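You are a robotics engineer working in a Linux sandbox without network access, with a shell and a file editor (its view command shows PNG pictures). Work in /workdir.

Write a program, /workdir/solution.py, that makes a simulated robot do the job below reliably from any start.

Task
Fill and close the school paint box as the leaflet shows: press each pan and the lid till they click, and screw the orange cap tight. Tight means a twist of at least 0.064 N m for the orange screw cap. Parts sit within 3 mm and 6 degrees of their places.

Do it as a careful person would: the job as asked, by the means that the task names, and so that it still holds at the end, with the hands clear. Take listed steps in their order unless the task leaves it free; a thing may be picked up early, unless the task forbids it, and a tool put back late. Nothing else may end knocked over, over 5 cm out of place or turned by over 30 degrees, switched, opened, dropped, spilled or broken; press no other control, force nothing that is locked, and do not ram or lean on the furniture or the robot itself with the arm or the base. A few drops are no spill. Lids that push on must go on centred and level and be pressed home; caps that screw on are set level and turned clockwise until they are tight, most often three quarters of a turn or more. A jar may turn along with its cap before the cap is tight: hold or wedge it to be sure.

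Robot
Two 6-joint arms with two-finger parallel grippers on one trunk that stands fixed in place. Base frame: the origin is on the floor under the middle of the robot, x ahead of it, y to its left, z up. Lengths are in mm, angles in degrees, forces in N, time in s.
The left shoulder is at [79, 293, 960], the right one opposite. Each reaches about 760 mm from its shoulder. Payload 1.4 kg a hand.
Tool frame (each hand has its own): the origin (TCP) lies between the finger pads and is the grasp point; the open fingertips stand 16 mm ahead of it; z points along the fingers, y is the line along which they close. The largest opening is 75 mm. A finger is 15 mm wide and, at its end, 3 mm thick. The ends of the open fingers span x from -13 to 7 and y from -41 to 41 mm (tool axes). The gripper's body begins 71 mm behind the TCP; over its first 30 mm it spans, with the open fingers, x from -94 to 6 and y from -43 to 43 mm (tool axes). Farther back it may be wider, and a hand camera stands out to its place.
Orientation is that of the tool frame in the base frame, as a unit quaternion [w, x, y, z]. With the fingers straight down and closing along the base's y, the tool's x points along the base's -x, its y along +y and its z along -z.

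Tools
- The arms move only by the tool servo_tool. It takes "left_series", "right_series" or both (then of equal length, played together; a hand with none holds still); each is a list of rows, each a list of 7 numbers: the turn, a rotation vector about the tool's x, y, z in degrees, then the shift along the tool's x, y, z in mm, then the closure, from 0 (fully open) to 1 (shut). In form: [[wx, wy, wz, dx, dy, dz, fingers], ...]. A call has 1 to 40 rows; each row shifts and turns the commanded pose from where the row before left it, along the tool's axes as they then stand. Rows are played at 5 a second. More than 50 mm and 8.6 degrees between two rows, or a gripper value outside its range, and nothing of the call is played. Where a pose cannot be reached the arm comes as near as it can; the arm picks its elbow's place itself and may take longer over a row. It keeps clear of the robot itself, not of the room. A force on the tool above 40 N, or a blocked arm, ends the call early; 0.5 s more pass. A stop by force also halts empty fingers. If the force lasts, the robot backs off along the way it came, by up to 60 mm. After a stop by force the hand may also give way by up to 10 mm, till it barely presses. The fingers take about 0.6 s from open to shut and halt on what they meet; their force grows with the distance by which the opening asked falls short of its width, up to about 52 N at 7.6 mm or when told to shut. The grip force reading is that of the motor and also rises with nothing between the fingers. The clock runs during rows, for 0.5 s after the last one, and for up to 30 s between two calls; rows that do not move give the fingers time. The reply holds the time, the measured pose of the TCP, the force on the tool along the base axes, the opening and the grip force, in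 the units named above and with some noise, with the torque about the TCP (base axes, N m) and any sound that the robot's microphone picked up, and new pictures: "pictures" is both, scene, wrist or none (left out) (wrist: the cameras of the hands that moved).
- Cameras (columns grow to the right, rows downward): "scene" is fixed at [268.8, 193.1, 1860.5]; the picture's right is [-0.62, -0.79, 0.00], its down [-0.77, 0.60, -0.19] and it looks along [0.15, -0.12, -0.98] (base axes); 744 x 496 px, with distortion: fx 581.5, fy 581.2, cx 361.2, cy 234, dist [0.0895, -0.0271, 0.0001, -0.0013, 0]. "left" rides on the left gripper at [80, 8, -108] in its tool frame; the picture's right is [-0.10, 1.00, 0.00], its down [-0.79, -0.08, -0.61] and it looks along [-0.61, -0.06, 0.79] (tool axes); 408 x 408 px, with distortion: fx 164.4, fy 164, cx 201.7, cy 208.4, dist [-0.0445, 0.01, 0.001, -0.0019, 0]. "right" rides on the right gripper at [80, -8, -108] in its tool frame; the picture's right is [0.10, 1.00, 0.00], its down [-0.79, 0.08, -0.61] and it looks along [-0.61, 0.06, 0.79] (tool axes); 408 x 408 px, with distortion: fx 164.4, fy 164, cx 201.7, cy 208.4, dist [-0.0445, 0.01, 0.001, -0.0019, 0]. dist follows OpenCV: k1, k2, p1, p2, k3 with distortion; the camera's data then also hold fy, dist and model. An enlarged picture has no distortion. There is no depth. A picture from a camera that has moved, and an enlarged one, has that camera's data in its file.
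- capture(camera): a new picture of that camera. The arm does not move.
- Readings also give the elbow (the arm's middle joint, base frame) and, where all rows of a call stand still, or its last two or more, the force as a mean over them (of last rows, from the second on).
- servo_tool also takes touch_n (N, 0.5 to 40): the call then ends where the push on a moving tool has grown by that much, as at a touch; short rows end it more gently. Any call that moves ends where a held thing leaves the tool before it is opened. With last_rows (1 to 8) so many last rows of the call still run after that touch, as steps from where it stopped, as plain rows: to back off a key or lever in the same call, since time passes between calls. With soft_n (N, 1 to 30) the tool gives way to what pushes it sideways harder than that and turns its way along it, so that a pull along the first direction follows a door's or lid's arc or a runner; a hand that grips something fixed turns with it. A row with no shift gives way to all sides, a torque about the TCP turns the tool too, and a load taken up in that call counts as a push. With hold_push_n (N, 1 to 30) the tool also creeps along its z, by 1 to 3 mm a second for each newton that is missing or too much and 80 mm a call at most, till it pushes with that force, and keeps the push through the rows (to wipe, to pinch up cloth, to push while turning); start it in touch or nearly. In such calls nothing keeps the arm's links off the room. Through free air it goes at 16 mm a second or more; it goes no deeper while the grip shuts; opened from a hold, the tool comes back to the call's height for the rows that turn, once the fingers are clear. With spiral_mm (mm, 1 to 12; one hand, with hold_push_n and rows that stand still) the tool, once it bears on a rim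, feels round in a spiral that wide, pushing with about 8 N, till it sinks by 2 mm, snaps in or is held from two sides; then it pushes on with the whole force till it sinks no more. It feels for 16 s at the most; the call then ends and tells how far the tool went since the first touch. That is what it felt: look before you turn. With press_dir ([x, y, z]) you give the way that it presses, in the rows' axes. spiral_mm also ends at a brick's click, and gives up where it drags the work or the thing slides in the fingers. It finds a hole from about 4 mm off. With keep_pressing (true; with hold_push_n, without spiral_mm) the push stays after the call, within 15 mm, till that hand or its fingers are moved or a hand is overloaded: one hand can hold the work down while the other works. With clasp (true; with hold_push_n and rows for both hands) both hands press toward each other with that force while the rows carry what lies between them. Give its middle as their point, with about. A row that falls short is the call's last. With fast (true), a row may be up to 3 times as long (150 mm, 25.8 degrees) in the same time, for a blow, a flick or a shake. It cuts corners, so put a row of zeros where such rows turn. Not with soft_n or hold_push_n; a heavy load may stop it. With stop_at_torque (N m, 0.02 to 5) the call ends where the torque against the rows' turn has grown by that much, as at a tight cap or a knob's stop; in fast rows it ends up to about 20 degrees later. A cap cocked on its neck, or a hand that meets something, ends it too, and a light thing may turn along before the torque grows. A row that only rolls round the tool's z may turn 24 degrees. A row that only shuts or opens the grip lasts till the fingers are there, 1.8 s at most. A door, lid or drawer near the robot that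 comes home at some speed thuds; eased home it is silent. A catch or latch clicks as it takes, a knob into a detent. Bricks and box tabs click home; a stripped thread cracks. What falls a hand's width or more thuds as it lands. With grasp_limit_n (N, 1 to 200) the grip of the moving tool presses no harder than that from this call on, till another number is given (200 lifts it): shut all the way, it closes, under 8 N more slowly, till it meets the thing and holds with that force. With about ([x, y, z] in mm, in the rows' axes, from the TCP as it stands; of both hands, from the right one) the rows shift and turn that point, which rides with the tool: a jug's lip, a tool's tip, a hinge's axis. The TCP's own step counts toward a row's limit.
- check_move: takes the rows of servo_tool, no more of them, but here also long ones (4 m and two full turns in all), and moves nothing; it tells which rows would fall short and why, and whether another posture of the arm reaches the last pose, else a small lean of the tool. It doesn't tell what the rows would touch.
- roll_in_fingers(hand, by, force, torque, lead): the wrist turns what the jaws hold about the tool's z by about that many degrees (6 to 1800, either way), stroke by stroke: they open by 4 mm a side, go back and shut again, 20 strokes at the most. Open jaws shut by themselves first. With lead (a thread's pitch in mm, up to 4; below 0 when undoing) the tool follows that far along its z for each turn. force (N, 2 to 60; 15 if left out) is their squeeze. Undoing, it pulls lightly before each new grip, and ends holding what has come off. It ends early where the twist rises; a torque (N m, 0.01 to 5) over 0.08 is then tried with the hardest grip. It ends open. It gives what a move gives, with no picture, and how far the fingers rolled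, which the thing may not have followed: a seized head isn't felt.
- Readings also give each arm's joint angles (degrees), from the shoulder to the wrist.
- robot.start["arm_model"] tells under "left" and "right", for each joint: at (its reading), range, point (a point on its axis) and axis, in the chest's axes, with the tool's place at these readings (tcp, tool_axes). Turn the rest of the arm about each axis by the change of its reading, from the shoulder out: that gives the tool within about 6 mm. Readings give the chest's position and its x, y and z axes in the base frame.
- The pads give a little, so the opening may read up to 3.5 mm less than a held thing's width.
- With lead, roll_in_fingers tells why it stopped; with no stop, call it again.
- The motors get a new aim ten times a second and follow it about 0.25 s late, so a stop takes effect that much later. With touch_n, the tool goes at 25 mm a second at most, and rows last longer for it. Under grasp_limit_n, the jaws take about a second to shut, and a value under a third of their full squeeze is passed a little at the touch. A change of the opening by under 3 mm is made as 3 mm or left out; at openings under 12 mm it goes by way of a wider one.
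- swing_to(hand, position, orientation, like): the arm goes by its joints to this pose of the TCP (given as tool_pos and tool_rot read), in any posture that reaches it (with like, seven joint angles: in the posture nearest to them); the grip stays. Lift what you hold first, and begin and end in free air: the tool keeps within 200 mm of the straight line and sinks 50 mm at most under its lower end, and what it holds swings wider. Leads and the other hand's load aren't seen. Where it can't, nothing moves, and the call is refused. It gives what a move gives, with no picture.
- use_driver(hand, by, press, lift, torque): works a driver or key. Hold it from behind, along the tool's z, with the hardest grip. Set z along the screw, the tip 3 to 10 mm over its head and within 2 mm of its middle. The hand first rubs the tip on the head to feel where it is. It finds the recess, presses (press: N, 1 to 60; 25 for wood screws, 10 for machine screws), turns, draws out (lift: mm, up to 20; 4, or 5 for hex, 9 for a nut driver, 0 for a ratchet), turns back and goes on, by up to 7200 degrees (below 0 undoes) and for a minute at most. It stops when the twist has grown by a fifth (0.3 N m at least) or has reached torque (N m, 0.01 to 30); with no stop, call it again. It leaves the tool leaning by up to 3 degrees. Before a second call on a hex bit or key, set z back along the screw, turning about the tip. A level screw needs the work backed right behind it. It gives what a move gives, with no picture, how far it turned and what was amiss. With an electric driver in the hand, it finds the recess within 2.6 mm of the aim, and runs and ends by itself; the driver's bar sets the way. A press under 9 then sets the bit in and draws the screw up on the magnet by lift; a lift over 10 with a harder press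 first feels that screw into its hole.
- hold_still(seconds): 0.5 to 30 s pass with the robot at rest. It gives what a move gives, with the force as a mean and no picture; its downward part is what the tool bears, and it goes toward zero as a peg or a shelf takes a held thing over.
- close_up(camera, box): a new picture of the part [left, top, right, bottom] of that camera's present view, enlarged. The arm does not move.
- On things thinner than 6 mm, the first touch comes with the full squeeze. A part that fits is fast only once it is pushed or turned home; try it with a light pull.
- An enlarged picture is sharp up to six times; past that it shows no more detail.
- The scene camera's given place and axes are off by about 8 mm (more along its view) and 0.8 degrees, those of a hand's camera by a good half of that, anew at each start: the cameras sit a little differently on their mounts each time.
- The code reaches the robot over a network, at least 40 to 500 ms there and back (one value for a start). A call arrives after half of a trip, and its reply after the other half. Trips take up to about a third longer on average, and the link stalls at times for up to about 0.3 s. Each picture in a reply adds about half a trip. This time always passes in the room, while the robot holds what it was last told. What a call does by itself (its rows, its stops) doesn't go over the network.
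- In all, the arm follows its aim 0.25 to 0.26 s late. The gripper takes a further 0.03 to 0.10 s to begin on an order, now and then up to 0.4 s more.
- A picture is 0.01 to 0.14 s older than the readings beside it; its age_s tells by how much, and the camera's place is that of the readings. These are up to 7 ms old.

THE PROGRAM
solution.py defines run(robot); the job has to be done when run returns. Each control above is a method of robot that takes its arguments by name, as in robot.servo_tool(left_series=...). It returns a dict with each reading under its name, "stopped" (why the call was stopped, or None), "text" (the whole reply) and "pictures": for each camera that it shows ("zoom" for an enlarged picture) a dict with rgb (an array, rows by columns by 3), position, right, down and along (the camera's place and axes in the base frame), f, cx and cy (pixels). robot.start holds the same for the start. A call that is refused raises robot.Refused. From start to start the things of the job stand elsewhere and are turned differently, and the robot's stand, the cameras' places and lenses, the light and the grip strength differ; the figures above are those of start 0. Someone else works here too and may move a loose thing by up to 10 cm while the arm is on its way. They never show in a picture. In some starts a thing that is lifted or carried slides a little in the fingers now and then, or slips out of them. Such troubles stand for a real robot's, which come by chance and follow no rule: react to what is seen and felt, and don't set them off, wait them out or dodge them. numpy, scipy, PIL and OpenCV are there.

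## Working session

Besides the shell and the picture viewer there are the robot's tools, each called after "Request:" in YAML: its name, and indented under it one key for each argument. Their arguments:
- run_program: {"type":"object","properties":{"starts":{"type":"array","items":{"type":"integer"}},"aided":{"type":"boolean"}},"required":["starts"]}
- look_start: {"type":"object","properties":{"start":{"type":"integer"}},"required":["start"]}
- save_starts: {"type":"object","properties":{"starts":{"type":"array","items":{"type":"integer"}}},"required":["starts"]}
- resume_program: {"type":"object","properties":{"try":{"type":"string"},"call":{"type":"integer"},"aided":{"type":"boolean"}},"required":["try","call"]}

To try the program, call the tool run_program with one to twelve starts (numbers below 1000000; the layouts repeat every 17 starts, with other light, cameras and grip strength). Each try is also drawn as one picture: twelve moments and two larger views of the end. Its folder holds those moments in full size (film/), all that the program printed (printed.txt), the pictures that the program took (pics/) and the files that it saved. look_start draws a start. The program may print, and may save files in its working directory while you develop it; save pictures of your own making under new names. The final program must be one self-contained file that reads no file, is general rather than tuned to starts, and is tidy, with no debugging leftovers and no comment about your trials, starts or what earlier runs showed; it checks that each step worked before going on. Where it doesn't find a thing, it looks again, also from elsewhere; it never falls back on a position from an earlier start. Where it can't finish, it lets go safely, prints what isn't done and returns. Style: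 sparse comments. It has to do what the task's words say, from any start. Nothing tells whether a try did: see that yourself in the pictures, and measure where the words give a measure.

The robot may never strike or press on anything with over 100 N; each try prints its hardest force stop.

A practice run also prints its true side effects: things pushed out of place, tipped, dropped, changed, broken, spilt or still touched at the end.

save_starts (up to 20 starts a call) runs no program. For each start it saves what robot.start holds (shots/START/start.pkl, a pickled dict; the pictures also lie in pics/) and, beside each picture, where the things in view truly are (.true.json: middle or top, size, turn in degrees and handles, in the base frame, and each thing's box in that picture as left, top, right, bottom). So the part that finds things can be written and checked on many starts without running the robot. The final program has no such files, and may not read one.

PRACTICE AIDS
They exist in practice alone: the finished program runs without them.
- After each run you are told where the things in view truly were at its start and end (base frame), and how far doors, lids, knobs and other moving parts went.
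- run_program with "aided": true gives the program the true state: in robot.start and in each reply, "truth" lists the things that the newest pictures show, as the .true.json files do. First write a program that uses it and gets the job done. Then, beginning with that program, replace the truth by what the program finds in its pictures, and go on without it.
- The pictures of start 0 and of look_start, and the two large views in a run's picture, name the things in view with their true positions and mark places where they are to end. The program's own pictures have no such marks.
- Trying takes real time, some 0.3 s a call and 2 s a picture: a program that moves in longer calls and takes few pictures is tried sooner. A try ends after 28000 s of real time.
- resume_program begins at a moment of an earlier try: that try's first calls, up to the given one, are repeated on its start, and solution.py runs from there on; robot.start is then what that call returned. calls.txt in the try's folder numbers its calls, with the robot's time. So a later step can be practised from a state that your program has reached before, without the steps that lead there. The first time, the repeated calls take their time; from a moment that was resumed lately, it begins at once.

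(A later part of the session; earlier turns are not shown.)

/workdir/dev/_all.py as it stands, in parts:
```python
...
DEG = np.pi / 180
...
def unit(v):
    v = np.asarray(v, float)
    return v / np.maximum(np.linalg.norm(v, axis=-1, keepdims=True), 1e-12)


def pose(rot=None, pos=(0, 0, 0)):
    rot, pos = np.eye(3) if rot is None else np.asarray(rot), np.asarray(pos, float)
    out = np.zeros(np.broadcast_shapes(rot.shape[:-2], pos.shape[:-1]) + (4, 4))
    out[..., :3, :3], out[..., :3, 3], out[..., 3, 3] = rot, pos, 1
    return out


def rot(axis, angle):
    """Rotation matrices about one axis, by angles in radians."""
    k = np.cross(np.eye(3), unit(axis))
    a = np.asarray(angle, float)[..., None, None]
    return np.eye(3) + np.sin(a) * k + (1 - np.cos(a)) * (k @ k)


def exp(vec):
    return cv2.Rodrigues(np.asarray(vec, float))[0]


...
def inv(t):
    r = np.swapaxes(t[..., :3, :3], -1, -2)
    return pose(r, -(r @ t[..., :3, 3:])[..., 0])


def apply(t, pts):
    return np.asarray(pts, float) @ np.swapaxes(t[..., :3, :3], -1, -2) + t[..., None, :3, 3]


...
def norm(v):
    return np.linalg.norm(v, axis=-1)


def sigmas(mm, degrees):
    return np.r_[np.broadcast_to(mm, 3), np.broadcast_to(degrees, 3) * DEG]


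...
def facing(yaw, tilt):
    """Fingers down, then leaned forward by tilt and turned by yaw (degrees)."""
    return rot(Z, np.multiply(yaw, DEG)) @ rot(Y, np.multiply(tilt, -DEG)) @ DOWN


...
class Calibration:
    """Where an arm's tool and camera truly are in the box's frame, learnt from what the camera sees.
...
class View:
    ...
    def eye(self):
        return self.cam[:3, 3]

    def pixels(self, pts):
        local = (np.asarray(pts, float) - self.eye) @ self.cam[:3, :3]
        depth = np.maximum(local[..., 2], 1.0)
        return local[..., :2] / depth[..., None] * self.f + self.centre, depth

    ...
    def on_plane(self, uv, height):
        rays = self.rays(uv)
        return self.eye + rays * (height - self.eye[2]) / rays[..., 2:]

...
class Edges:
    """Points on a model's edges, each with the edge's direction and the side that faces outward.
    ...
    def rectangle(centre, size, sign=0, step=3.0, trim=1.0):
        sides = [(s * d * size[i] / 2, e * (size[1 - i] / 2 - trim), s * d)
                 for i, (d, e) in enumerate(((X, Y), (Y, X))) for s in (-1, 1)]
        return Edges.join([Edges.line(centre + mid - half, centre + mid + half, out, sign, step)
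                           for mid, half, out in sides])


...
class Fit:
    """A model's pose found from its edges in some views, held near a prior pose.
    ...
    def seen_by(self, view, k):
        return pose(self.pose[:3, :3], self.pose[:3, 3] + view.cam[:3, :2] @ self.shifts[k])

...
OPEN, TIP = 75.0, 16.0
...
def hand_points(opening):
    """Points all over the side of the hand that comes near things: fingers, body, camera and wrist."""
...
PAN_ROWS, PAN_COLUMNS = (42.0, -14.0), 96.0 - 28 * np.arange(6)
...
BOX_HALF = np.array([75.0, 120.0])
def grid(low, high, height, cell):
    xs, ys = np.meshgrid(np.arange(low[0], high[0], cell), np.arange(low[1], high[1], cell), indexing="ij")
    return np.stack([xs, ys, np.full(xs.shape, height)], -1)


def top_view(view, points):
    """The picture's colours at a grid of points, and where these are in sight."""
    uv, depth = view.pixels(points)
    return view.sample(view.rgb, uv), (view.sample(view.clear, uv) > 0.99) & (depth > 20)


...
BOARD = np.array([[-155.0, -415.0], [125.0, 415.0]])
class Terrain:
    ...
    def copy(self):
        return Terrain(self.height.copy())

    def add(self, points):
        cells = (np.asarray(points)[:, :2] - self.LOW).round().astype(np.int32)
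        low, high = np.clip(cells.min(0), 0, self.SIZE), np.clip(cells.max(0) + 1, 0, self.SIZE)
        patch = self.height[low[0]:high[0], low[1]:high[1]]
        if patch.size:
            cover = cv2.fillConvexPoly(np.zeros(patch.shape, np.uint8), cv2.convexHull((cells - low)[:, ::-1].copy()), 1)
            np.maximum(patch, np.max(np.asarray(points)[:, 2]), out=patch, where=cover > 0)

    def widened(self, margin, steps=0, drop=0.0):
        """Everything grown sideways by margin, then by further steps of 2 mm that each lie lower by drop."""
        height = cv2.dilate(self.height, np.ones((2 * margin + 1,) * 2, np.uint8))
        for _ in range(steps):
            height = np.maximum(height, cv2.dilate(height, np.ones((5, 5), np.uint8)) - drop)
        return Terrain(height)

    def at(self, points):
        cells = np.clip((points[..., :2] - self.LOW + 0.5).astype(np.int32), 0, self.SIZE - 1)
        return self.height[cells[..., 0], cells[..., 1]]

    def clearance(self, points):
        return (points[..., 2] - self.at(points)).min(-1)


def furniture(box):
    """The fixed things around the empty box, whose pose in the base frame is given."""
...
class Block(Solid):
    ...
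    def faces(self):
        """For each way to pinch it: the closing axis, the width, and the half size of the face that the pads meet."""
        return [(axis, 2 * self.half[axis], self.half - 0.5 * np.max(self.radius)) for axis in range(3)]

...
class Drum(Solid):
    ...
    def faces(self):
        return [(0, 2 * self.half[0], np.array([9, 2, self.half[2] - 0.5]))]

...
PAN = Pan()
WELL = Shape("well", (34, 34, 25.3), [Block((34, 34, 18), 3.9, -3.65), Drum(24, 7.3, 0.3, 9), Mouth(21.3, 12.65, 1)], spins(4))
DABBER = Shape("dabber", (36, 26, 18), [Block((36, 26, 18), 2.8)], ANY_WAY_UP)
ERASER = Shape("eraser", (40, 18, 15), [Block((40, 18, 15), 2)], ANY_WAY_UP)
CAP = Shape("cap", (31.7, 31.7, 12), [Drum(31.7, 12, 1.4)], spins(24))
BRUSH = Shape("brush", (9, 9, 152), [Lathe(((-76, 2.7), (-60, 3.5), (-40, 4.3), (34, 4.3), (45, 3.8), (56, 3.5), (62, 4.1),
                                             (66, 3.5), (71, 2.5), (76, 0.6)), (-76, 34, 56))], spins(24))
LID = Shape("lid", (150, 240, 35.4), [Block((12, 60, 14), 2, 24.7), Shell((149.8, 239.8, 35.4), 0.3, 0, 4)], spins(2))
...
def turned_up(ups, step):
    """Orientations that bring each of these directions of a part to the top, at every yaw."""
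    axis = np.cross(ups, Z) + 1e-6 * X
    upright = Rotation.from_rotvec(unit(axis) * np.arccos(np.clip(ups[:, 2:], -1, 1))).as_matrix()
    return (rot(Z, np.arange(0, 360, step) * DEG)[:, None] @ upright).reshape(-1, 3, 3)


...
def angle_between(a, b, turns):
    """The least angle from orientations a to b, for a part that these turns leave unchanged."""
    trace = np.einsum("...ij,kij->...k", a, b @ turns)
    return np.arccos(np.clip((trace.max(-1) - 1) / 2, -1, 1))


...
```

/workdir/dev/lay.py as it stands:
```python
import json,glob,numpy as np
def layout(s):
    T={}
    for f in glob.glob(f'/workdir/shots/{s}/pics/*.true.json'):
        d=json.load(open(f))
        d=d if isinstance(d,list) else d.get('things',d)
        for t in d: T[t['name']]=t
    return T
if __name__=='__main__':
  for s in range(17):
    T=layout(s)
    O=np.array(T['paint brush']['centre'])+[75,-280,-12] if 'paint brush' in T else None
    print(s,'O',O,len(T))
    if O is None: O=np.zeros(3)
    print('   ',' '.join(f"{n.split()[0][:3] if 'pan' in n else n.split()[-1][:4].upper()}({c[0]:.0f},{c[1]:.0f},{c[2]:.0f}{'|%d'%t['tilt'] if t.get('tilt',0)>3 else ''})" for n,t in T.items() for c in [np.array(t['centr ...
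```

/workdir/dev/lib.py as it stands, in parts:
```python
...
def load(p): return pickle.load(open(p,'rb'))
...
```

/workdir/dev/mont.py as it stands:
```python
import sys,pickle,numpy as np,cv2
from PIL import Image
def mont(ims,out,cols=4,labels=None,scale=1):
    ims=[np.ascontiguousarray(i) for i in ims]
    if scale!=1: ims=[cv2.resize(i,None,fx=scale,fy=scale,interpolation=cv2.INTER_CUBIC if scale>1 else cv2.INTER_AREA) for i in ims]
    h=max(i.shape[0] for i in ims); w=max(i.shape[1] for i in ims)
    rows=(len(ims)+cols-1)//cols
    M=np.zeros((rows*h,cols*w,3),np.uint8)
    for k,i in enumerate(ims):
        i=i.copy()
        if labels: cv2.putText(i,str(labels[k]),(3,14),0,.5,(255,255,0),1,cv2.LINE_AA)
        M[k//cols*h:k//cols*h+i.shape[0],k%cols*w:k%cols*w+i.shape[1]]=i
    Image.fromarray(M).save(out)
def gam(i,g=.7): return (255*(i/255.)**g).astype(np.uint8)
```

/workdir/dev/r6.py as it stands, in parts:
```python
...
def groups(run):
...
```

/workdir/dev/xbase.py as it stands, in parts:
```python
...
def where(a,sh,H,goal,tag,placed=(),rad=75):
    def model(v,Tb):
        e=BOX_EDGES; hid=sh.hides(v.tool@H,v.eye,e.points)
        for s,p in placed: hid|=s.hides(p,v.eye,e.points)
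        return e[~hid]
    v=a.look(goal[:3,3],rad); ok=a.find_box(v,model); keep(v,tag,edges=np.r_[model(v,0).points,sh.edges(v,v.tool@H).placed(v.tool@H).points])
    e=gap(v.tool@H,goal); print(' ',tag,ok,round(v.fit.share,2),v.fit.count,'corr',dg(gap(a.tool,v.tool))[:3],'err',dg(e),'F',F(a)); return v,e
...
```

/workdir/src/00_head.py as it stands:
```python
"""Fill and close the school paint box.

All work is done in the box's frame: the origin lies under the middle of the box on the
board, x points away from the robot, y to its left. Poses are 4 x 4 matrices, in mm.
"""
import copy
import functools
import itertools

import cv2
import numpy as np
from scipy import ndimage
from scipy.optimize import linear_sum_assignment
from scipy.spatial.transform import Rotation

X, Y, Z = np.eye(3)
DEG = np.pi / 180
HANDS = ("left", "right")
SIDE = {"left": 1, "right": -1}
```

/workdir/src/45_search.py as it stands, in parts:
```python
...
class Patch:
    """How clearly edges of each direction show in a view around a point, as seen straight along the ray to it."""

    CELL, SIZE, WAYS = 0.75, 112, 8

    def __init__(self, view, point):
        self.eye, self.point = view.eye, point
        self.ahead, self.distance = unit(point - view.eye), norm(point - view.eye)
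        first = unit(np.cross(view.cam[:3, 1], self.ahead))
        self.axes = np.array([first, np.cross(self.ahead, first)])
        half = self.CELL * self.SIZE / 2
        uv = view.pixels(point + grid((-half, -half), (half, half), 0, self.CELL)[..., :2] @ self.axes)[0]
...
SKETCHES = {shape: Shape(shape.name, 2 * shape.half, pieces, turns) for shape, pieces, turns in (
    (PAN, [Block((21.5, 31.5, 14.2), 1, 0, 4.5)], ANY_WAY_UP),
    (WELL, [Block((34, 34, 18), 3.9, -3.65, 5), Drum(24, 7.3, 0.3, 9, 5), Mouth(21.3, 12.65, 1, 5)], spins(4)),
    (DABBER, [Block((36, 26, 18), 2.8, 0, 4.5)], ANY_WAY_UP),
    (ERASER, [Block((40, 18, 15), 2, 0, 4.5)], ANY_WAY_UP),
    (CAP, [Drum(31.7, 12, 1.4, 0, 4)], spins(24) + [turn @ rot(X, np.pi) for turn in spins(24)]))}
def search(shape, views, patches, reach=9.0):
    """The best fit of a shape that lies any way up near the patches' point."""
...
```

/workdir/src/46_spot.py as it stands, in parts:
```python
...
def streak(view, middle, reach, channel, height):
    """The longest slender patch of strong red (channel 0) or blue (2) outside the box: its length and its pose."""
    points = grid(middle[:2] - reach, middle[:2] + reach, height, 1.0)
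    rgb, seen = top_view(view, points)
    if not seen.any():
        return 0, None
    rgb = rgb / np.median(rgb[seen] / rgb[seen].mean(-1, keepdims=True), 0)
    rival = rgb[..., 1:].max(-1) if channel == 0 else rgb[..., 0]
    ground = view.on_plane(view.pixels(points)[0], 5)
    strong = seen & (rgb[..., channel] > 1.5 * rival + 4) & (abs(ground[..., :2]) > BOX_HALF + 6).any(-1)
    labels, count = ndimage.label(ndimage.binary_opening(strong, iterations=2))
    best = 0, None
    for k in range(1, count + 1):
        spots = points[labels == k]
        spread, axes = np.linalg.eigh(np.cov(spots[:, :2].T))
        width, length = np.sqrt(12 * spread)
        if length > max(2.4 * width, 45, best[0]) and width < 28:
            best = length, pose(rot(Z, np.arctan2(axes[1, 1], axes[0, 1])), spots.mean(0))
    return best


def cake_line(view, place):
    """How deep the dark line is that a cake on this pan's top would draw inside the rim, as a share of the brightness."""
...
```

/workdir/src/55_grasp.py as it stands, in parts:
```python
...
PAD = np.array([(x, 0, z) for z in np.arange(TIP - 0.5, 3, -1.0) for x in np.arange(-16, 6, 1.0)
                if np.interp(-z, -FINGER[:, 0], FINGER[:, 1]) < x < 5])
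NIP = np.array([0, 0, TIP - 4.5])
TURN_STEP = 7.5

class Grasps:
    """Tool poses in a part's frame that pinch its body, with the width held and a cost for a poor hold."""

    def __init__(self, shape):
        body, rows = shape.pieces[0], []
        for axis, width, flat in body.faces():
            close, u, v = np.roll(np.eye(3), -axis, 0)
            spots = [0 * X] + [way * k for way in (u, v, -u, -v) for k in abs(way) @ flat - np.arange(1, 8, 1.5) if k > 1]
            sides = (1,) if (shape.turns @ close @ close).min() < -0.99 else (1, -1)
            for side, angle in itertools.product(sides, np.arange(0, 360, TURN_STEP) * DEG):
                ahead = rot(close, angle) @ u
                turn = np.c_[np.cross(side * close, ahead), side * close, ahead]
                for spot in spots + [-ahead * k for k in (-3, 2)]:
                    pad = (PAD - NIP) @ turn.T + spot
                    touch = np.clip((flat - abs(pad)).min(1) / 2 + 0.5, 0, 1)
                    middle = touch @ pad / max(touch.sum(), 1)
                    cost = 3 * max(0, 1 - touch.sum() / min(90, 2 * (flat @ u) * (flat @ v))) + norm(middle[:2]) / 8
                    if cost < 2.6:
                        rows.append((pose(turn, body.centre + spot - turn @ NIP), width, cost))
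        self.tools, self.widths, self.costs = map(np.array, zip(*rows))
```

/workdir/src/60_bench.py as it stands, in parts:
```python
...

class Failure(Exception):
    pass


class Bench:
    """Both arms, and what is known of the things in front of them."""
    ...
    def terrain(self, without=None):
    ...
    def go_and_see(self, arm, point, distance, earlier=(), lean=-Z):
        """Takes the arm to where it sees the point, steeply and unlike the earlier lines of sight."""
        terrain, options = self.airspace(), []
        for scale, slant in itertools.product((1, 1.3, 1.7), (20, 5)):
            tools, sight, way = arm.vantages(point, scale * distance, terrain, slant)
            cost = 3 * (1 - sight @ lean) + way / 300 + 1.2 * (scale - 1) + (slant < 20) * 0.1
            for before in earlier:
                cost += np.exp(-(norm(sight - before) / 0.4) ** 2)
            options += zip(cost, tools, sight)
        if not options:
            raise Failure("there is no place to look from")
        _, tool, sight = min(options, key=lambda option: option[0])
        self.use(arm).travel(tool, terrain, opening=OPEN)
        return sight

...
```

View /workdir/pics/a.png

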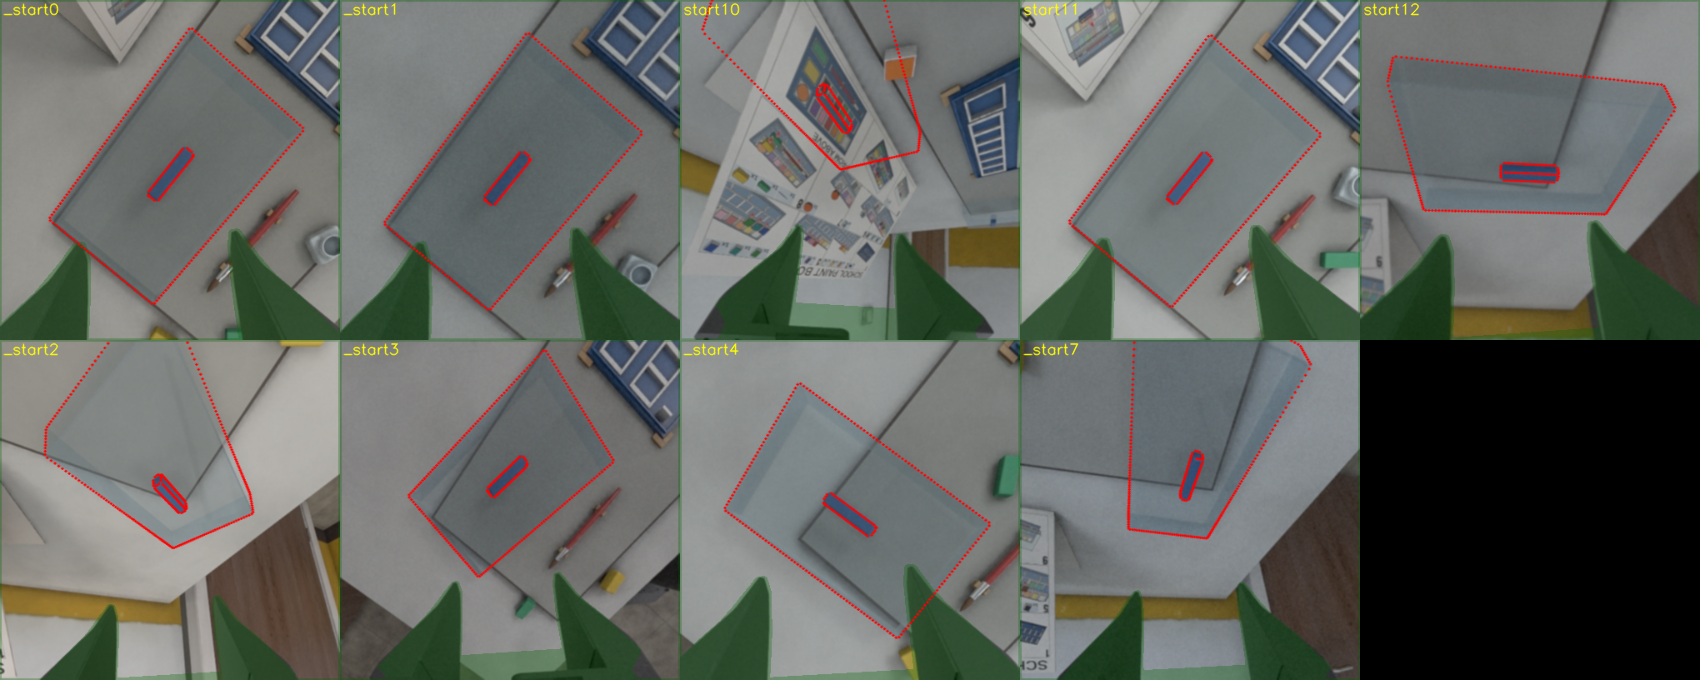

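```bash
cd /workdir && python - <<'E'
s=open('/workdir/src/46_spot.py').read()
s=s.replace('''    ground = view.on_plane(view.pixels(points)[0], 5)
    strong = seen & (rgb[..., channel] > 1.5 * rival + 4) & (abs(ground[..., :2]) > BOX_HALF + 6).any(-1)
''','''    ground = view.on_plane(view.pixels(points)[0], 5)
    beside = (abs(ground[..., :2]) > BOX_HALF + 6).any(-1) | (channel == 0)
    strong = seen & (rgb[..., channel] > 1.5 * rival + 4) & beside & ((points[..., 0] < 140) | (abs(points[..., 1]) > 280))
''').replace("strong red (channel 0) or blue (2) outside the box: its length and its pose.","strong red (channel 0), or of blue (2) beside the box: its length and its pose.")
s+='''

def identify(views, point):
    """The small part that lies at the point, as its shape and pose, or None."""
    patches, fits = [Patch(view, point) for view in views], {}
    for reach, shape in itertools.product((9, 18), SKETCHES):
        fit = search(shape, views, patches, reach)
        fits[shape] = max(fit, fits.get(shape, fit), key=lambda f: f.merit)
        found = max(fits, key=lambda s: fits[s].merit)
        if fits[found].share > (0.65 if shape is CAP else 0.85):
            break
    fit = fits[found]
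    if fit.share < 0.6:
        return None
    if found in (PAN, CAP) and is_flipped(found, views, fit):
        fit = Fit(found.edges, views, fit.pose @ pose(rot(X, np.pi)), sigmas(5, 10), (2.5, 1.5, 1, 0.7),
                  slack=1.5, shifts=fit.shifts)
    return found, fit


def face_colour(view, place, shape):
    """The colour in the middle of a part's top, or None if the view does not show it."""
    top = apply(place, grid(-0.5 * shape.half, 0.5 * shape.half, shape.half[2], 1.0))
    rgb, seen = top_view(view, top)
    if seen.mean() > 0.5 and unit(view.eye - place[:3, 3]) @ place[:3, 2] > 0.3:
        return np.median(rgb[seen], 0)
    return None


def is_flipped(shape, views, fit):
    """Whether top and bottom are mistaken for each other: a pan's top has its cake, and a cap is dark inside."""
    votes = []
    for (k, view), side in itertools.product(enumerate(views), (1, -1)):
        place = fit.seen_by(view, k) @ pose(rot(X, (side < 0) * np.pi))
        colour = face_colour(view, place, shape)
        if colour is None:
            continue
        around = surroundings(view, place)
        if shape is CAP:
            votes.append(side if colour[0] > 0.45 * around[0] else -side)
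        elif np.ptp(colour / around) > 0.25 * (colour / around).max():
            votes.append(3 * side)
        else:
            votes.append(side * np.clip(cake_line(view, place) / 0.02 - 1, -1, 3))
    return sum(votes) < 0 if votes else shape is CAP and fit.pose[2, 2] < 0


def surroundings(view, place):
    """The colour of the grey ground around a part."""
    ring = rot(Z, np.arange(60) * 6 * DEG) @ X * np.array([24, 28, 32])[:, None, None]
    rgb, seen = top_view(view, ring + place[:3, 3])
    return np.median(rgb[seen], 0) + 1 if seen.any() else np.full(3, 128.0)
'''
open('/workdir/src/46_spot.py','w').write(s)
s=open('/workdir/src/45_search.py').read()
s=s.replace("CELL, SIZE, WAYS = 0.75, 112, 8","CELL, SIZE, WAYS = 0.75, 124, 8")
open('/workdir/src/45_search.py','w').write(s)
E
cat > dev/r10.py <<'E'
from r6 import *
def work(run):
    R=[]
    for s,name,p,vs,t in groups(run):
        t0=time.time(); r=identify(vs,p); c=[]
        if r and r[0] is PAN:
            for k,v in enumerate(vs):
                T=r[1].seen_by(v,k); col=face_colour(v,T,PAN)
                if col is not None:
                    rim=apply(T,Edges.rectangle(6*Z,(21,31),0,1.).points); rgb,seen=top_view(v,rim[None]); rgb=rgb[seen]; w=rgb[np.argsort(rgb.min(1))[-len(rgb)//4:]].mean(0)
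                    c.append((col,surroundings(v,T),w,unit(v.eye-p),T[:3,2]))
        R.append((s,name,p,t,r and (r[0].name,r[1].share,r[1].pose),c,time.time()-t0))
    return R
if __name__=='__main__':
    with Pool(2) as pool: R=sum(pool.map(work,sorted(glob.glob('runs/020_*'))),[])
    pickle.dump(R,open('dev/r10.pkl','wb'))
    for s,name,p,t,r,c,dt in R:
        if r is None:
            if t: print(s,name,'not found')
            continue
        k,sh,T=r; tilt=np.arccos(T[2,2])/DEG
        if k in('dabber','eraser'): tilt=min(tilt,180-tilt)
        if not(t is not None and k in name and abs(tilt-t['tilt'])<7 and sh>.7 and norm(T[:3,3]-t['c'])<7): print(s,name[:12],t and t['tilt'],k,round(sh,2),round(tilt),T[:3,3].round())
    print(np.mean([r[6] for r in R if r[4]]),np.mean([r[6] for r in R if not r[4]]))
E
time OMP_NUM_THREADS=1 python dev/r10.py; python - <<'E'
import sys; sys.path.insert(0,'/workdir/dev')
from lib import *
R=load('/workdir/dev/r10.pkl'); C={}
for s,name,p,t,r,c,dt in R:
    for col,ar,w,e,n in c: C.setdefault(name.split()[0],[]).append(np.r_[col/ar*ar.mean()/w.mean(),w.mean()/ar.mean(),col/w])
for k,v in C.items():
    v=np.array(v); print(k,len(v),np.median(v,0)[:3],v.min(0)[:3],v.max(0)[:3],np.quantile(v[:,3],[0,.5,1]))
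E
```

```text
0 ? None cap 0.96 0 [-116.  139.    6.]
1 ? None cap 0.9 22 [-173.  -70.    0.]
10 ? None cap 0.94 1 [-34. 211.   6.]
11 ? None cap 0.95 0 [-145.   47.    6.]
12 ? None cap 0.9 2 [-146.  272.    7.]
2 ? None cap 0.95 0 [-134.  -50.    6.]
2 ? None eraser 0.74 3 [-153.  319.    6.]
3 square water 0 well 0.67 1 [120.  57.  13.]
3 ? None cap 0.96 0 [-138.   59.    6.]
4 white paint  0 pan 0.65 0 [-145. -271.    9.]
4 ? None cap 0.89 0 [-126.  -66.    5.]
4 ? None well 0.7 168 [-216.  227.    3.]
7 white paint  90 pan 0.69 92 [-129. -439.   -1.]
7 ? None eraser 0.68 42 [142. -32. -10.]
1.1184597341981652 5.7791148871183395
blue 18 [0.24 0.37 0.76] [0.19 0.32 0.71] [0.31 0.42 0.82] [1.11 1.54 1.66]
purple 18 [0.45 0.29 0.66] [0.42 0.25 0.61] [0.48 0.32 0.69] [1.25 1.58 1.66]
orange 17 [1.   0.48 0.22] [0.92 0.43 0.15] [1.14 0.59 0.35] [1.32 1.59 1.66]
teal 16 [0.19 0.58 0.63] [0.16 0.53 0.57] [0.26 0.61 0.65] [1.46 1.6  1.65]
pink 18 [0.98 0.57 0.73] [0.9  0.5  0.66] [1.02 0.6  0.77] [1.13 1.57 1.66]
yellow 18 [1.03 0.84 0.22] [0.99 0.8  0.16] [1.16 0.95 0.33] [1.19 1.58 1.68]
black 18 [0.24 0.24 0.25] [0.2  0.2  0.21] [0.3  0.3  0.32] [1.17 1.54 1.69]
red 18 [0.78 0.21 0.22] [0.71 0.18 0.18] [0.92 0.29 0.3 ] [1.11 1.57 1.7 ]
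green 17 [0.26 0.59 0.3 ] [0.19 0.44 0.22] [0.35 0.65 0.37] [0.96 1.57 1.69]
brown 18 [0.47 0.32 0.25] [0.43 0.28 0.21] [0.51 0.37 0.3 ] [1.26 1.61 1.71]
white 14 [1.02 1.   1.02] [0.96 0.95 0.96] [1.12 1.1  1.11] [1.22 1.57 1.68]
grey 16 [0.58 0.58 0.63] [0.55 0.55 0.6 ] [0.63 0.63 0.67] [1.16 1.57 1.7 ]
real	2m21.004s
user	4m6.734s
sys	0m5.836s
```

```bash
cd /workdir && python - <<'E'
s=open('/workdir/src/46_spot.py').read()
s=s.replace('''        fit = search(shape, views, patches, reach)
        fits[shape] = max(fit, fits.get(shape, fit), key=lambda f: f.merit)
        found =''','''        if shape not in HUES or any(shows_hue(view, point, HUES[shape]) for view in views):
            fit = search(shape, views, patches, reach)
            fits[shape] = max(fit, fits.get(shape, fit), key=lambda f: f.merit)
        found =''')
s=s.replace('''def identify(views, point):
    """The small part that lies at the point, as its shape and pose, or None."""''','''HUES = {DABBER: (1.0, 0.82, 0.2), ERASER: (0.22, 0.62, 0.4), CAP: (1.0, 0.45, 0.18)}
PAINTS = {"white": (1.0, 1.0, 1.0), "yellow": (1.03, 0.84, 0.22), "orange": (1.0, 0.48, 0.22),
          "red": (0.78, 0.21, 0.22), "pink": (0.98, 0.57, 0.73), "purple": (0.45, 0.29, 0.66),
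          "blue": (0.24, 0.37, 0.76), "teal": (0.19, 0.58, 0.63), "green": (0.26, 0.59, 0.3),
          "brown": (0.47, 0.32, 0.25), "grey": (0.58, 0.58, 0.63), "black": (0.24, 0.24, 0.25)}


def shows_hue(view, point, hue):
    rgb, seen = top_view(view, grid(point[:2] - 15, point[:2] + 15, point[2], 1.0))
    rgb = rgb[seen] / surroundings(view, point)
    chroma = rgb / (rgb.sum(-1, keepdims=True) + 1e-3) - 1 / 3
    return np.sum((norm(chroma) > 0.08) & (unit(chroma) @ unit(hue - np.mean(hue)) > 0.95)) > 60


def paint_seen(view, place):
    """The colour of a pan's cake, with its white rim as 1, or None if the view does not show it."""
    colour = face_colour(view, place, PAN)
    rim, seen = top_view(view, apply(place, Edges.rectangle(6 * Z, (21, 31), 0, 1.0).points)[None])
    if colour is None or seen.mean() < 0.5:
        return None
    grey = surroundings(view, place[:3, 3])
    return colour / grey * grey.mean() / np.quantile(rim[seen].mean(-1), 0.87)


def identify(views, point):
    """The small part that lies at the point, as its shape and fit, or None."""''')
s=s.replace("around = surroundings(view, place)","around = surroundings(view, place[:3, 3])").replace("def surroundings(view, place):","def surroundings(view, point):").replace("ring + place[:3, 3])","ring + point)")
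open('/workdir/src/46_spot.py','w').write(s)

s=open('/workdir/src/55_grasp.py').read()
a=s.index("class Grasps:")
s=s[:a]+'''YAWS, TILTS = np.arange(-180, 180, 15), np.arange(-37.5, 53, TURN_STEP)
RESTS = turned_up(np.r_[np.eye(3), -np.eye(3)], 15)  # row 6 * yaw + face


def tightness(clearance):
    return np.where(clearance > 1, 2 * np.exp(-(np.maximum(clearance, 1) - 1) / 1.5), np.inf)


def settling(shape, up):
    """For directions in a part's frame that point up: the face that ends on top, and a cost for the fall onto it."""
    reach = np.sort(abs(up) / shape.half, -1)
    axis = (abs(up) / shape.half).argmax(-1)
    face = axis + 3 * (np.take_along_axis(up, axis[..., None], -1)[..., 0] < 0)
    slope, tall = reach[..., 1] / reach[..., 2], shape.half[axis] / shape.half.min()
    return face, np.where((slope < 0.56) & (tall < 2.7), 3 * slope + 0.5 * (tall - 1), np.inf), slope < 0.01


class Grasps:
    """Tool poses in a part's frame that pinch its body, with the width held and a cost for a poor hold.

    The stances are the pairs of a grasp and a tilt of the hand with which the part can be put on flat ground.
    """

    def __init__(self, shape):
        rows = [row for face in shape.pieces[0].faces() for row in self.pinches(shape, *face)]
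        self.tools, self.widths, self.costs = map(np.array, zip(*rows))
        self.kinds = np.array([np.argmax(angle_between(RESTS, rest, shape.turns) < DEG) for rest in RESTS])
        hands, holds = facing(0, TILTS), inv(self.tools)
        turns = hands @ holds[:, None, :3, :3]
        face, fall, level = settling(shape, turns[..., 2, :])
        lowest = (apply(holds, np.concatenate(shape.hulls)) @ hands[:, 2].T).min(1)
        cost = fall + tightness((hand_points(30) @ hands[:, 2].T).min(0) - lowest)
        self.grasp, self.tilt = pairs = np.nonzero(np.isfinite(cost))
        self.stance_costs, self.level = cost[pairs].astype(np.float32), level[pairs]
        nearness = np.einsum("pij,rij->pr", turns[pairs], RESTS) - 9 * (np.arange(len(RESTS)) % 6 != face[pairs][:, None])
        self.rests = self.kinds[(nearness.argmax(1) + 6 * YAWS[:, None] // 15) % len(RESTS)]

    @staticmethod
    def pinches(shape, axis, width, flat):
        close, u, v = np.roll(np.eye(3), -axis, 0)
        spots = [0 * X] + [way * k for way in (u, v, -u, -v) for k in abs(way) @ flat - np.arange(1, 8, 1.5) if k > 1]
        sides = (1,) if (shape.turns @ close @ close).min() < -0.99 else (1, -1)
        hand = hand_points(width)
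        for side, angle in itertools.product(sides, np.arange(0, 360, TURN_STEP) * DEG):
            ahead = rot(close, angle) @ u
            turn = np.c_[np.cross(side * close, ahead), side * close, ahead]
            for spot in spots + [-ahead * k for k in (-3, 2)]:
                pad = (PAD - NIP) @ turn.T + spot
                touch = np.clip((flat - abs(pad)).min(1) / 2 + 0.5, 0, 1)
                middle = touch @ pad / max(touch.sum(), 1)
                cost = 3 * max(0, 1 - touch.sum() / min(90, 2 * (flat @ u) * (flat @ v))) + norm(middle[:2]) / 8
                if cost < 2.6:
                    tool = pose(turn, shape.pieces[0].centre + spot - turn @ NIP)
                    points = apply(tool, hand)
                    inside = [((points > hull.min(0) - 2) & (points < hull.max(0) + 2)).all(1).any() for hull in shape.hulls[1:]]
                    if not any(inside):
                        yield tool, width, cost


grasps_of = functools.cache(Grasps)


def way_out(tool):
    """The direction nearest to straight up in which the open fingers can leave a part."""
    closing = tool[..., :3, 1]
    return unit(Z - closing * closing[..., 2:])


def backed(tool, distance):
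    return pose(tool[..., :3, :3], tool[..., :3, 3] + distance * way_out(tool))


def strain(arm, tools, widths, terrain, gaps, spare=0.0):
    """The cost of having the tool at these poses: infinite if out of reach or if the hand does not fit in.

    The hand has to fit with the jaws opened past the widths by each of the gaps but the last, which is only wished for.
    """
    widths, cost = np.broadcast_to(widths, tools.shape[:-2]), np.full(tools.shape[:-2], np.inf)
    margin, down = np.full(cost.shape, -1.0), tools[..., 2, 2] < -0.5
    margin[down] = arm.room(tools[down])[1] - spare
    for width in np.unique(widths):
        some = (margin > 0) & (widths == width)
        poses = tools[some]
        *needed, wished = (terrain.clearance(apply(poses, hand_points(min(width + extra, OPEN)))) for extra in gaps)
        cost[some] = (tightness(np.min(needed, 0)) + np.minimum(tightness(wished) / 2, 1.2) + 2 * np.exp(-margin[some] / 5)
                      + 2 * (1 + poses[:, 2, 2]) + 4 * abs(poses[:, 2, 1]))
    return cost
'''
open('/workdir/src/55_grasp.py','w').write(s)
E
cat > src/58_plan.py <<'E'


# ---------------------------------------------------------------- planning transfers

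TRANSFER = 3.5  # the cost of picking a part up once more


def free_spots(terrain, shape, near, most=14):
    """Places on the board with room to put a part down, beginning with those nearest to a point."""
    room = int(norm(np.sort(shape.half)[1:])) + 7
    spots = grid(BOARD[0] + room, BOARD[1] - room, 0, 6.0).reshape(-1, 3)
    spots = spots[terrain.widened(room).at(spots) < 1]
    spots, kept = spots[np.argsort(norm(spots - near))], []
    while len(spots) and len(kept) < most:
        kept.append(spots[0])
        spots = spots[norm(spots - spots[0]) > 35 + 4 * len(kept)]
    return np.reshape(kept, (-1, 3))


class Plan:
    """The cheapest chain of transfers that takes a part to its goal.

    On the way the part may be put down on the board, to be turned over or taken up by the other hand.
    togo holds the cost that remains from each free spot and way of resting there.
    """

    def __init__(self, arms, terrain, shape, goal):
        self.arms, self.shape, self.grasps = arms, shape, grasps_of(shape)
        self.terrain, self.roomy, self.goals = terrain, terrain.widened(3), goal @ pose(shape.turns)
        self.spots = free_spots(terrain, shape, apply(inv(arms[0].cal.box), [(430, 0, 752)])[0])
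        grasps, turns = self.grasps, facing(YAWS[:, None], TILTS)
        self.finish = np.array([strain(arm, self.goals[:, None] @ grasps.tools, grasps.widths, terrain, (1, 7), 2).min(0)
                                for arm in arms])
        tools = pose(turns, self.spots[:, None, None] + 16 * Z - turns @ NIP)
        hands = np.array([strain(arm, tools, grasps.widths.max(), self.roomy, (10, 16), 6) for arm in arms], np.float32)
        stances = hands[..., grasps.tilt] + grasps.stance_costs
        self.togo = np.full((len(self.spots), len(RESTS)), np.inf, np.float32)
        for _ in range(4):
            self.onward = self.best_for_grasps((stances + self.togo[:, grasps.rests]).min((1, 2), initial=np.inf))
            held = np.minimum(self.finish, self.onward) + grasps.costs + TRANSFER
            taken = (stances[..., grasps.level] + held[:, None, None, grasps.grasp[grasps.level]]).min(0)
            for togo, costs in zip(self.togo, taken):
                np.minimum.at(togo, grasps.rests[:, grasps.level].ravel(), costs.ravel().astype(np.float32))

    def best_for_grasps(self, costs):
        best = np.full(self.finish.shape, np.inf)
        for row, values in zip(best, costs):
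            np.minimum.at(row, self.grasps.grasp, values.astype(float))
        return best

    def first_grasp(self, place, direct=True, shun=()):
        """The arm to begin with, the part's pose as that grasp counts it, and the grasp's number."""
        grasps, places = self.grasps, place @ pose(self.shape.turns)
        tools = places[:, None] @ grasps.tools
        costs = np.array([strain(arm, tools, grasps.widths, self.roomy, (0, 7, 14)) for arm in self.arms])
        costs += ((np.minimum(self.finish, self.onward) if direct else self.onward) + grasps.costs)[:, None]
        for failed in shun:
            costs += 1.5 * np.exp(-(norm(tools[..., :3, :3] - failed[:3, :3]).max(-1) / 0.3) ** 2)
        side, turn, grasp = np.unravel_index(costs.argmin(), costs.shape)
        self.cost = costs.min()
        if not np.isfinite(self.cost):
            raise Failure(f"no hand can take the {self.shape.name} to its place")
        return self.arms[side], places[turn], grasp

    def to_goal(self, arm, hold, width):
        """The cost of taking the held part to its goal, and its pose there."""
        costs = strain(arm, self.goals @ inv(hold), width, self.terrain, (0, 7), -3)
        return costs.min(), self.goals[costs.argmin()]

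    def to_spot(self, arm, hold, width):
        """The cost of going on by way of the board, and the held part's pose as it is put down there."""
        closing = hold[1, :3]
        turns = RESTS[:, None] @ rot(closing, np.arange(-45, 46, TURN_STEP) * DEG)
        face, fall, _ = settling(self.shape, turns[..., 2, :])
        rest, lean = np.nonzero((face == np.arange(len(RESTS))[:, None] % 6) & np.isfinite(fall) & (abs(turns @ closing)[..., 2] < 0.3))
        turns = turns[rest, lean]
        heights = -(turns[:, 2] @ np.concatenate(self.shape.hulls).T).min(1)
        places = pose(turns, self.spots[:, None] + heights[:, None] * Z)
        costs = strain(arm, places @ inv(hold), width, self.roomy, (0, 10, 16), 2) + fall[rest, lean]
        costs += np.minimum(self.togo[:, self.grasps.kinds[rest]], 99)
        if not np.isfinite(costs).any():
            return np.inf, None
        return costs.min(), places[np.unravel_index(costs.argmin(), costs.shape)]
E
python - <<'E'
s=open('/workdir/src/60_bench.py').read()
s=s.replace('''class Failure(Exception):
    pass


''','''class Part:
    """A loose part: where it lies, or which arm holds it and how, and the colours seen of its paint."""

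    def __init__(self, shape, place):
        self.shape, self.pose = shape, place
        self.holder, self.hold, self.home, self.paints = None, None, False, []

    @property
    def spot(self):
        return self.pose[:3, 3]

    def cover(self, terrain):
        for hull in self.shape.hulls:
            terrain.add(apply(self.pose, hull))

    def note_paint(self, view, place):
        paint = paint_seen(view, place) if self.shape is PAN else None
        if paint is not None:
            self.paints.append(paint)


''')
s=s.replace("cost += np.exp(-(norm(sight - before) / 0.4) ** 2)","cost += 2 * np.exp(-(norm(sight - before) / 0.4) ** 2)")
open('/workdir/src/60_bench.py','w').write(s)
s=open('/workdir/src/00_head.py').read()
s+='''

class Failure(Exception):
    """The job cannot be carried on."""
'''
open('/workdir/src/00_head.py','w').write(s)
E
cat > src/32_goals.py <<'E'
E
rm src/32_goals.py
cat > dev/p1.py <<'E'
from lib import *
from lay import layout
from multiprocessing import Pool
cv2.setNumThreads(1)
class FakeArm(Arm):
    def __init__(s,hand,box): s.hand=hand; s.cal=Calibration(hand,box,np.eye(4))
ACROSS=rot(Z,np.pi/2)
GOALS=[(n,PAN,pose(ACROSS,(x,y,12.5))) for n,(x,y) in zip(PAINTS,itertools.product(PAN_ROWS,PAN_COLUMNS))]+[('well',WELL,pose(None,(39,-88,17.65))),('cap',CAP,pose(None,(39,-88,30))),('brush',BRUSH,pose(rot(X,-np.pi/2),(-53,28,17.5))),('eraser',ERASER,pose(ACROSS,(-51,-88,12.5))),('dabber',DABBER,pose(ACROSS,(-9,-88,14))),('lid',LID,pose(None,(0,0,24)))]
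def parts_of(s):
    R=[r for r in load('dev/r10.pkl') if r[0]==s]; P={}
    for _,name,p,t,r,c,dt in R:
        if r and (t or r[0]=='cap'):
            sh={x.name:x for x in SKETCHES}[r[0]]; T=r[2].copy(); T[2,3]-=.7; P[name.split()[0] if sh is PAN else sh.name]=Part(sh,T)
    if s==7: P['cap']=Part(CAP,pose(rot(Y,39*DEG),(129,-29,3)))
    P['brush']=Part(BRUSH,pose(rot(X,-np.pi/2),(-75,280,12.4)))
    l={12:((65,376,14),(-5.7,-4,0)),2:((82,368,19),(3,-2,151)),3:((57,304,17.7),(0,0,169)),4:((90,358,15),(-3,0,-86)),7:((80,366,15),(-3,0,-96)),10:((100,390,15),(0,0,-170))}.get(s,((41,285,17.7),(0,0,0)))
    P['lid']=Part(LID,pose(rot(Z,l[1][2]*DEG),l[0])); return P
def tilt(T): return round(np.arccos(-T[2,2])/DEG)
def work(s):
    O=np.array(layout(s)['paint brush']['centre'])+[75,-280,-12]; box=pose(None,O); arms=[FakeArm(h,box) for h in HANDS]; fixed=furniture(box); P=parts_of(s); out=f'{s} {O[:2]}: '; t0=time.time(); n=0; el=0
    for name,sh,goal in GOALS:
        p=P[name]; out+=f'| {name[:3]} '
        for step in range(5):
            ter=fixed.copy(); [o.cover(ter) for o in P.values() if o is not p]; n+=1
            plan=Plan(arms,ter,sh,goal)
            try: a,T,k=plan.first_grasp(p.pose)
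            except Failure: out+='FAIL '; p.pose=goal; break
            G=plan.grasps; H=inv(G.tools[k]); c1,T1=plan.to_goal(a,H,G.widths[k]); c2,T2=plan.to_spot(a,H,G.widths[k]); el=max(el,a.room(T@G.tools[k])[0][2]/DEG)
            out+=f'{a.hand[0]}{G.widths[k]:.0f}:{tilt(T@G.tools[k])}>'
            if c1<=c2: out+=f'G{tilt(T1@G.tools[k])}({plan.cost:.1f}) '; p.pose=goal; break
            out+=f'{tilt(T2@G.tools[k])}({plan.cost:.1f}) '; f=settling(sh,T2[2,:3])[0]; R=RESTS[f::6]; R=R[np.einsum('ij,rij->r',T2[:3,:3],R).argmax()]; p.pose=pose(R,(*T2[:2,3],sh.half[f%3]))
    return out+f' n={n} t={time.time()-t0:.0f} elbow {el:.0f}'
if __name__=='__main__':
    for sh in (PAN,WELL,CAP,BRUSH,ERASER,DABBER,LID):
        t=time.time(); G=grasps_of(sh); print(sh.name,len(G.tools),len(G.grasp),round(time.time()-t,1),end='; ')
    with Pool(2) as pool:
        for o in pool.imap(work,map(int,sys.argv[1:])): print(o)
E
OMP_NUM_THREADS=1 python dev/p1.py 11 3
```

```text
pan 180 1644 0.3; well 1976 15940 0.4; cap 432 3660 0.0; brush 624 7418 0.1; eraser 2662 20888 0.3; dabber 3072 25230 0.3; lid 128 1455 0.3; 11 [575.  90.]: | whi FAIL | yel FAIL | ora FAIL | red FAIL | pin FAIL | pur FAIL | blu FAIL | tea FAIL | gre FAIL | bro FAIL | gre FAIL | bla FAIL | wel FAIL | cap r32:45>G45(2.0) | bru l9:15>G15(0.7) | era l40:23>G22(2.7) | dab l36:51>G38(5.1) | lid l60:30>G30(0.5)  n=18 t=4 elbow 150
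3 [576. -10.]: | whi FAIL | yel FAIL | ora FAIL | red FAIL | pin FAIL | pur FAIL | blu FAIL | tea FAIL | gre FAIL | bro FAIL | gre FAIL | bla FAIL | wel FAIL | cap r32:30>G30(1.4) | bru l9:30>G30(1.5) | era l18:26>G45(5.2) | dab r26:50>G45(5.1) | lid l60:38>G38(1.0)  n=18 t=4 elbow 87
```

```bash
cd /workdir && sed -i 's/(points > hull.min(0) - 2) \& (points < hull.max(0) + 2)/(points > hull.min(0) - 1) \& (points < hull.max(0) + 1)/' src/55_grasp.py && OMP_NUM_THREADS=1 python dev/p1.py 11 3
```

```text
pan 1796 12949 0.4; well 1976 15940 0.5; cap 432 3660 0.1; brush 624 7418 0.1; eraser 2662 20888 0.3; dabber 3072 25230 0.3; lid 196 2189 0.3; 11 [575.  90.]: | whi FAIL | yel FAIL | ora FAIL | red FAIL | pin FAIL | pur FAIL | blu r22:23>15(7.9) l32:0>G0(2.8) | tea r32:30>30(9.9) l32:0>G0(3.1) | gre l22:15>G15(4.9) | bro r32:30>22(9.0) l32:15>G15(3.7) | gre r22:23>15(9.1) l32:15>G15(4.2) | bla FAIL | wel FAIL | cap r32:45>G45(2.0) | bru l9:15>G15(0.7) | era l40:23>G22(2.7) | dab l36:51>G38(5.1) | lid l60:30>G30(0.5)  n=22 t=8 elbow 150
3 [576. -10.]: | whi FAIL | yel FAIL | ora FAIL | red FAIL | pin FAIL | pur FAIL | blu r32:30>22(9.4) l32:15>G15(3.9) | tea FAIL | gre FAIL | bro FAIL | gre r32:8>7(9.6) r32:22>G22(5.6) | bla r32:22>G22(4.7) | wel FAIL | cap r32:30>G30(1.4) | bru l9:30>G30(1.5) | era l18:26>G45(5.2) | dab r26:50>G45(5.1) | lid l60:38>G38(1.0)  n=20 t=8 elbow 93
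```

```bash
cd /workdir && sed -i 's/abs(way) @ flat - np.arange(1, 8, 1.5) if k > 1/abs(way) @ flat - np.arange(-1, 8, 1.5) if k > 1/' src/55_grasp.py && OMP_NUM_THREADS=1 python dev/p1.py 11 3 && cat > dev/p2.py <<'E'
from p1 import *
s=int(sys.argv[1]); name=sys.argv[2]
O=np.array(layout(s)['paint brush']['centre'])+[75,-280,-12]; box=pose(None,O); arms=[FakeArm(h,box) for h in HANDS]; fixed=furniture(box); P=parts_of(s)
for n,sh,goal in GOALS:
    if n==name: break
    P[n].pose=goal
ter=fixed.copy(); [o.cover(ter) for o in P.values() if o is not P[name]]
plan=Plan(arms,ter,sh,goal); G=plan.grasps
print('finish',np.isfinite(plan.finish).sum(1),'onward',np.isfinite(plan.onward).sum(1),len(plan.spots))
for tag,T in (('goal',goal),('pick',P[name].pose)):
  tools=((T@pose(sh.turns))[:,None]@G.tools).reshape(-1,4,4); w=np.tile(G.widths,len(sh.turns))
  for a in arms:
    m=a.room(tools)[1]; ok=(m>-8)&(tools[:,2,2]<-.5); R={}
    for k in np.where(ok)[0]:
        pts=apply(tools[k],hand_points(w[k]+1)); c=pts[:,2]-ter.at(pts); key=(tilt(tools[k]),round(np.arctan2(-tools[k][0,1],tools[k][1,1])/DEG))
        if key not in R or min(c.min(),m[k])>min(R[key][:2]): R[key]=(round(c.min(),1),round(m[k]),hand_points(w[k]+1)[c.argmin()].round().tolist())
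    print(tag,a.hand,R)
E
python dev/p2.py 11 well | cut -c1-900
```

```text
pan 2268 15694 0.5; well 2240 17536 0.7; cap 720 6054 0.1; brush 816 9708 0.1; eraser 3402 25826 0.4; dabber 3652 29162 0.3; lid 262 2895 0.3; 11 [575.  90.]: | whi r22:46>45(15.6) r22:22>45(8.8) l22:30>G30(3.7) | yel r22:0>0(8.7) l22:30>G30(4.5) | ora r22:0>0(8.6) l22:30>G30(4.6) | red r22:19>15(9.1) l22:30>G30(4.9) | pin r22:38>23(10.1) l22:38>G38(5.0) | pur l22:43>G45(5.8) | blu r32:15>15(7.5) l22:15>G15(2.8) | tea r32:30>37(9.5) l32:23>G23(3.6) | gre l22:23>G22(4.2) | bro r32:30>22(8.3) l32:15>G15(2.9) | gre r22:45>G45(5.6) | bla l32:45>G45(4.8) | wel l34:45>G45(4.6) | cap r32:45>G45(1.8) | bru l9:15>G15(0.7) | era l40:23>G23(2.6) | dab l36:51>G38(5.1) | lid l60:30>G30(0.5)  n=27 t=13 elbow 150
3 [576. -10.]: | whi r22:23>15(8.7) l22:38>G38(4.2) | yel r22:1>0(9.3) l22:38>G38(5.0) | ora r22:52>G52(8.1) | red l22:45>G45(5.5) | pin r22:45>G45(6.6) | pur r22:37>G38(5.1) | blu r22:52>G52(6.9) | tea r22:45>G45(5.5) | gre r22:37>G38(5.0) | bro r22:38>G38(5.1) | gre r22:30>G30(4.5) | bla r32:22>G22(3.6) | wel FAIL | cap r32:30>G30(1.2) | bru l9:30>G30(1.5) | era l40:48>G45(5.1) | dab r26:50>G45(5.2) | lid l60:38>G38(1.0)  n=20 t=10 elbow 133
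finish [4 4] onward [2208 2208] 14
goal left {(52, 0): (np.float64(2.2), 38, [5.0, -18.0, 16.0]), (45, 0): (np.float64(2.2), 22, [5.0, -18.0, 16.0]), (38, 0): (np.float64(-3.7), -4, [5.0, -18.0, 16.0]), (60, 0): (np.float64(-10.2), 39, [101.0, -20.0, -99.0])}
goal right {(52, 0): (np.float64(2.2), 37, [5.0, -18.0, 16.0]), (45, 0): (np.float64(2.2), 20, [5.0, -18.0, 16.0]), (38, 0): (np.float64(-4.1), -5, [5.0, -18.0, 16.0]), (60, 0): (np.float64(-10.2), 39, [101.0, -20.0, -99.0])}
pick left {(53, -72): (np.float64(4.5), 23, [101.0, 20.0, -99.0]), (45, -72): (np.float64(10.9), 31, [5.0, 21.0, 16.0]), (38, -72): (np.float64(11.0), 38, [5.0, 21.0, 16.0]), (30, -72): (np.float64(11.2), 42, [5.0, 21.0, 16.0]), (23, -72): (np.float64(11.5), 41, [5.0, 21.0, 16.0]), (15, -72): (np.float64(12.2), 15, [-4.0, 21.0, 16.0]), (8, -72): (np.float64(12.5), 32, [5.0, 21.0, 16.0]), (0, -72): (np.float64(13.1), 27, [5.0, 21.0, 16.0]), (7, -72): (np.float64(12.6), 21, [-4.0, 21.0, 16.0]), (22, -72): (np.float64(10.3), 8, [-4.0, 21.0, 16.0]), (37, -72): (np.float64(-5.8), -6, [-96.0, 46.0, -66.0]), (60, 18): (np.float64(-1.9), 16, [101.0, 20.0, -99.0]), (52, 18): (np.float64(11.0), 21, [5.0, 21.0, 16.0]), (45, 18): (np.float64(11.0), 28, [5.0, 21.0, 16.0]), (37, 18): (np.float64(11.1), 35, [5.0, 21.0, 16.0]), (30, 18): (np.float64(11.3), 43, [5.0, 21.0, 16.0]), (22, 18): (np.float64(1
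pick right {(60, 18): (np.float64(-8.9), -8, [101.0, 20.0, -99.0])}
```

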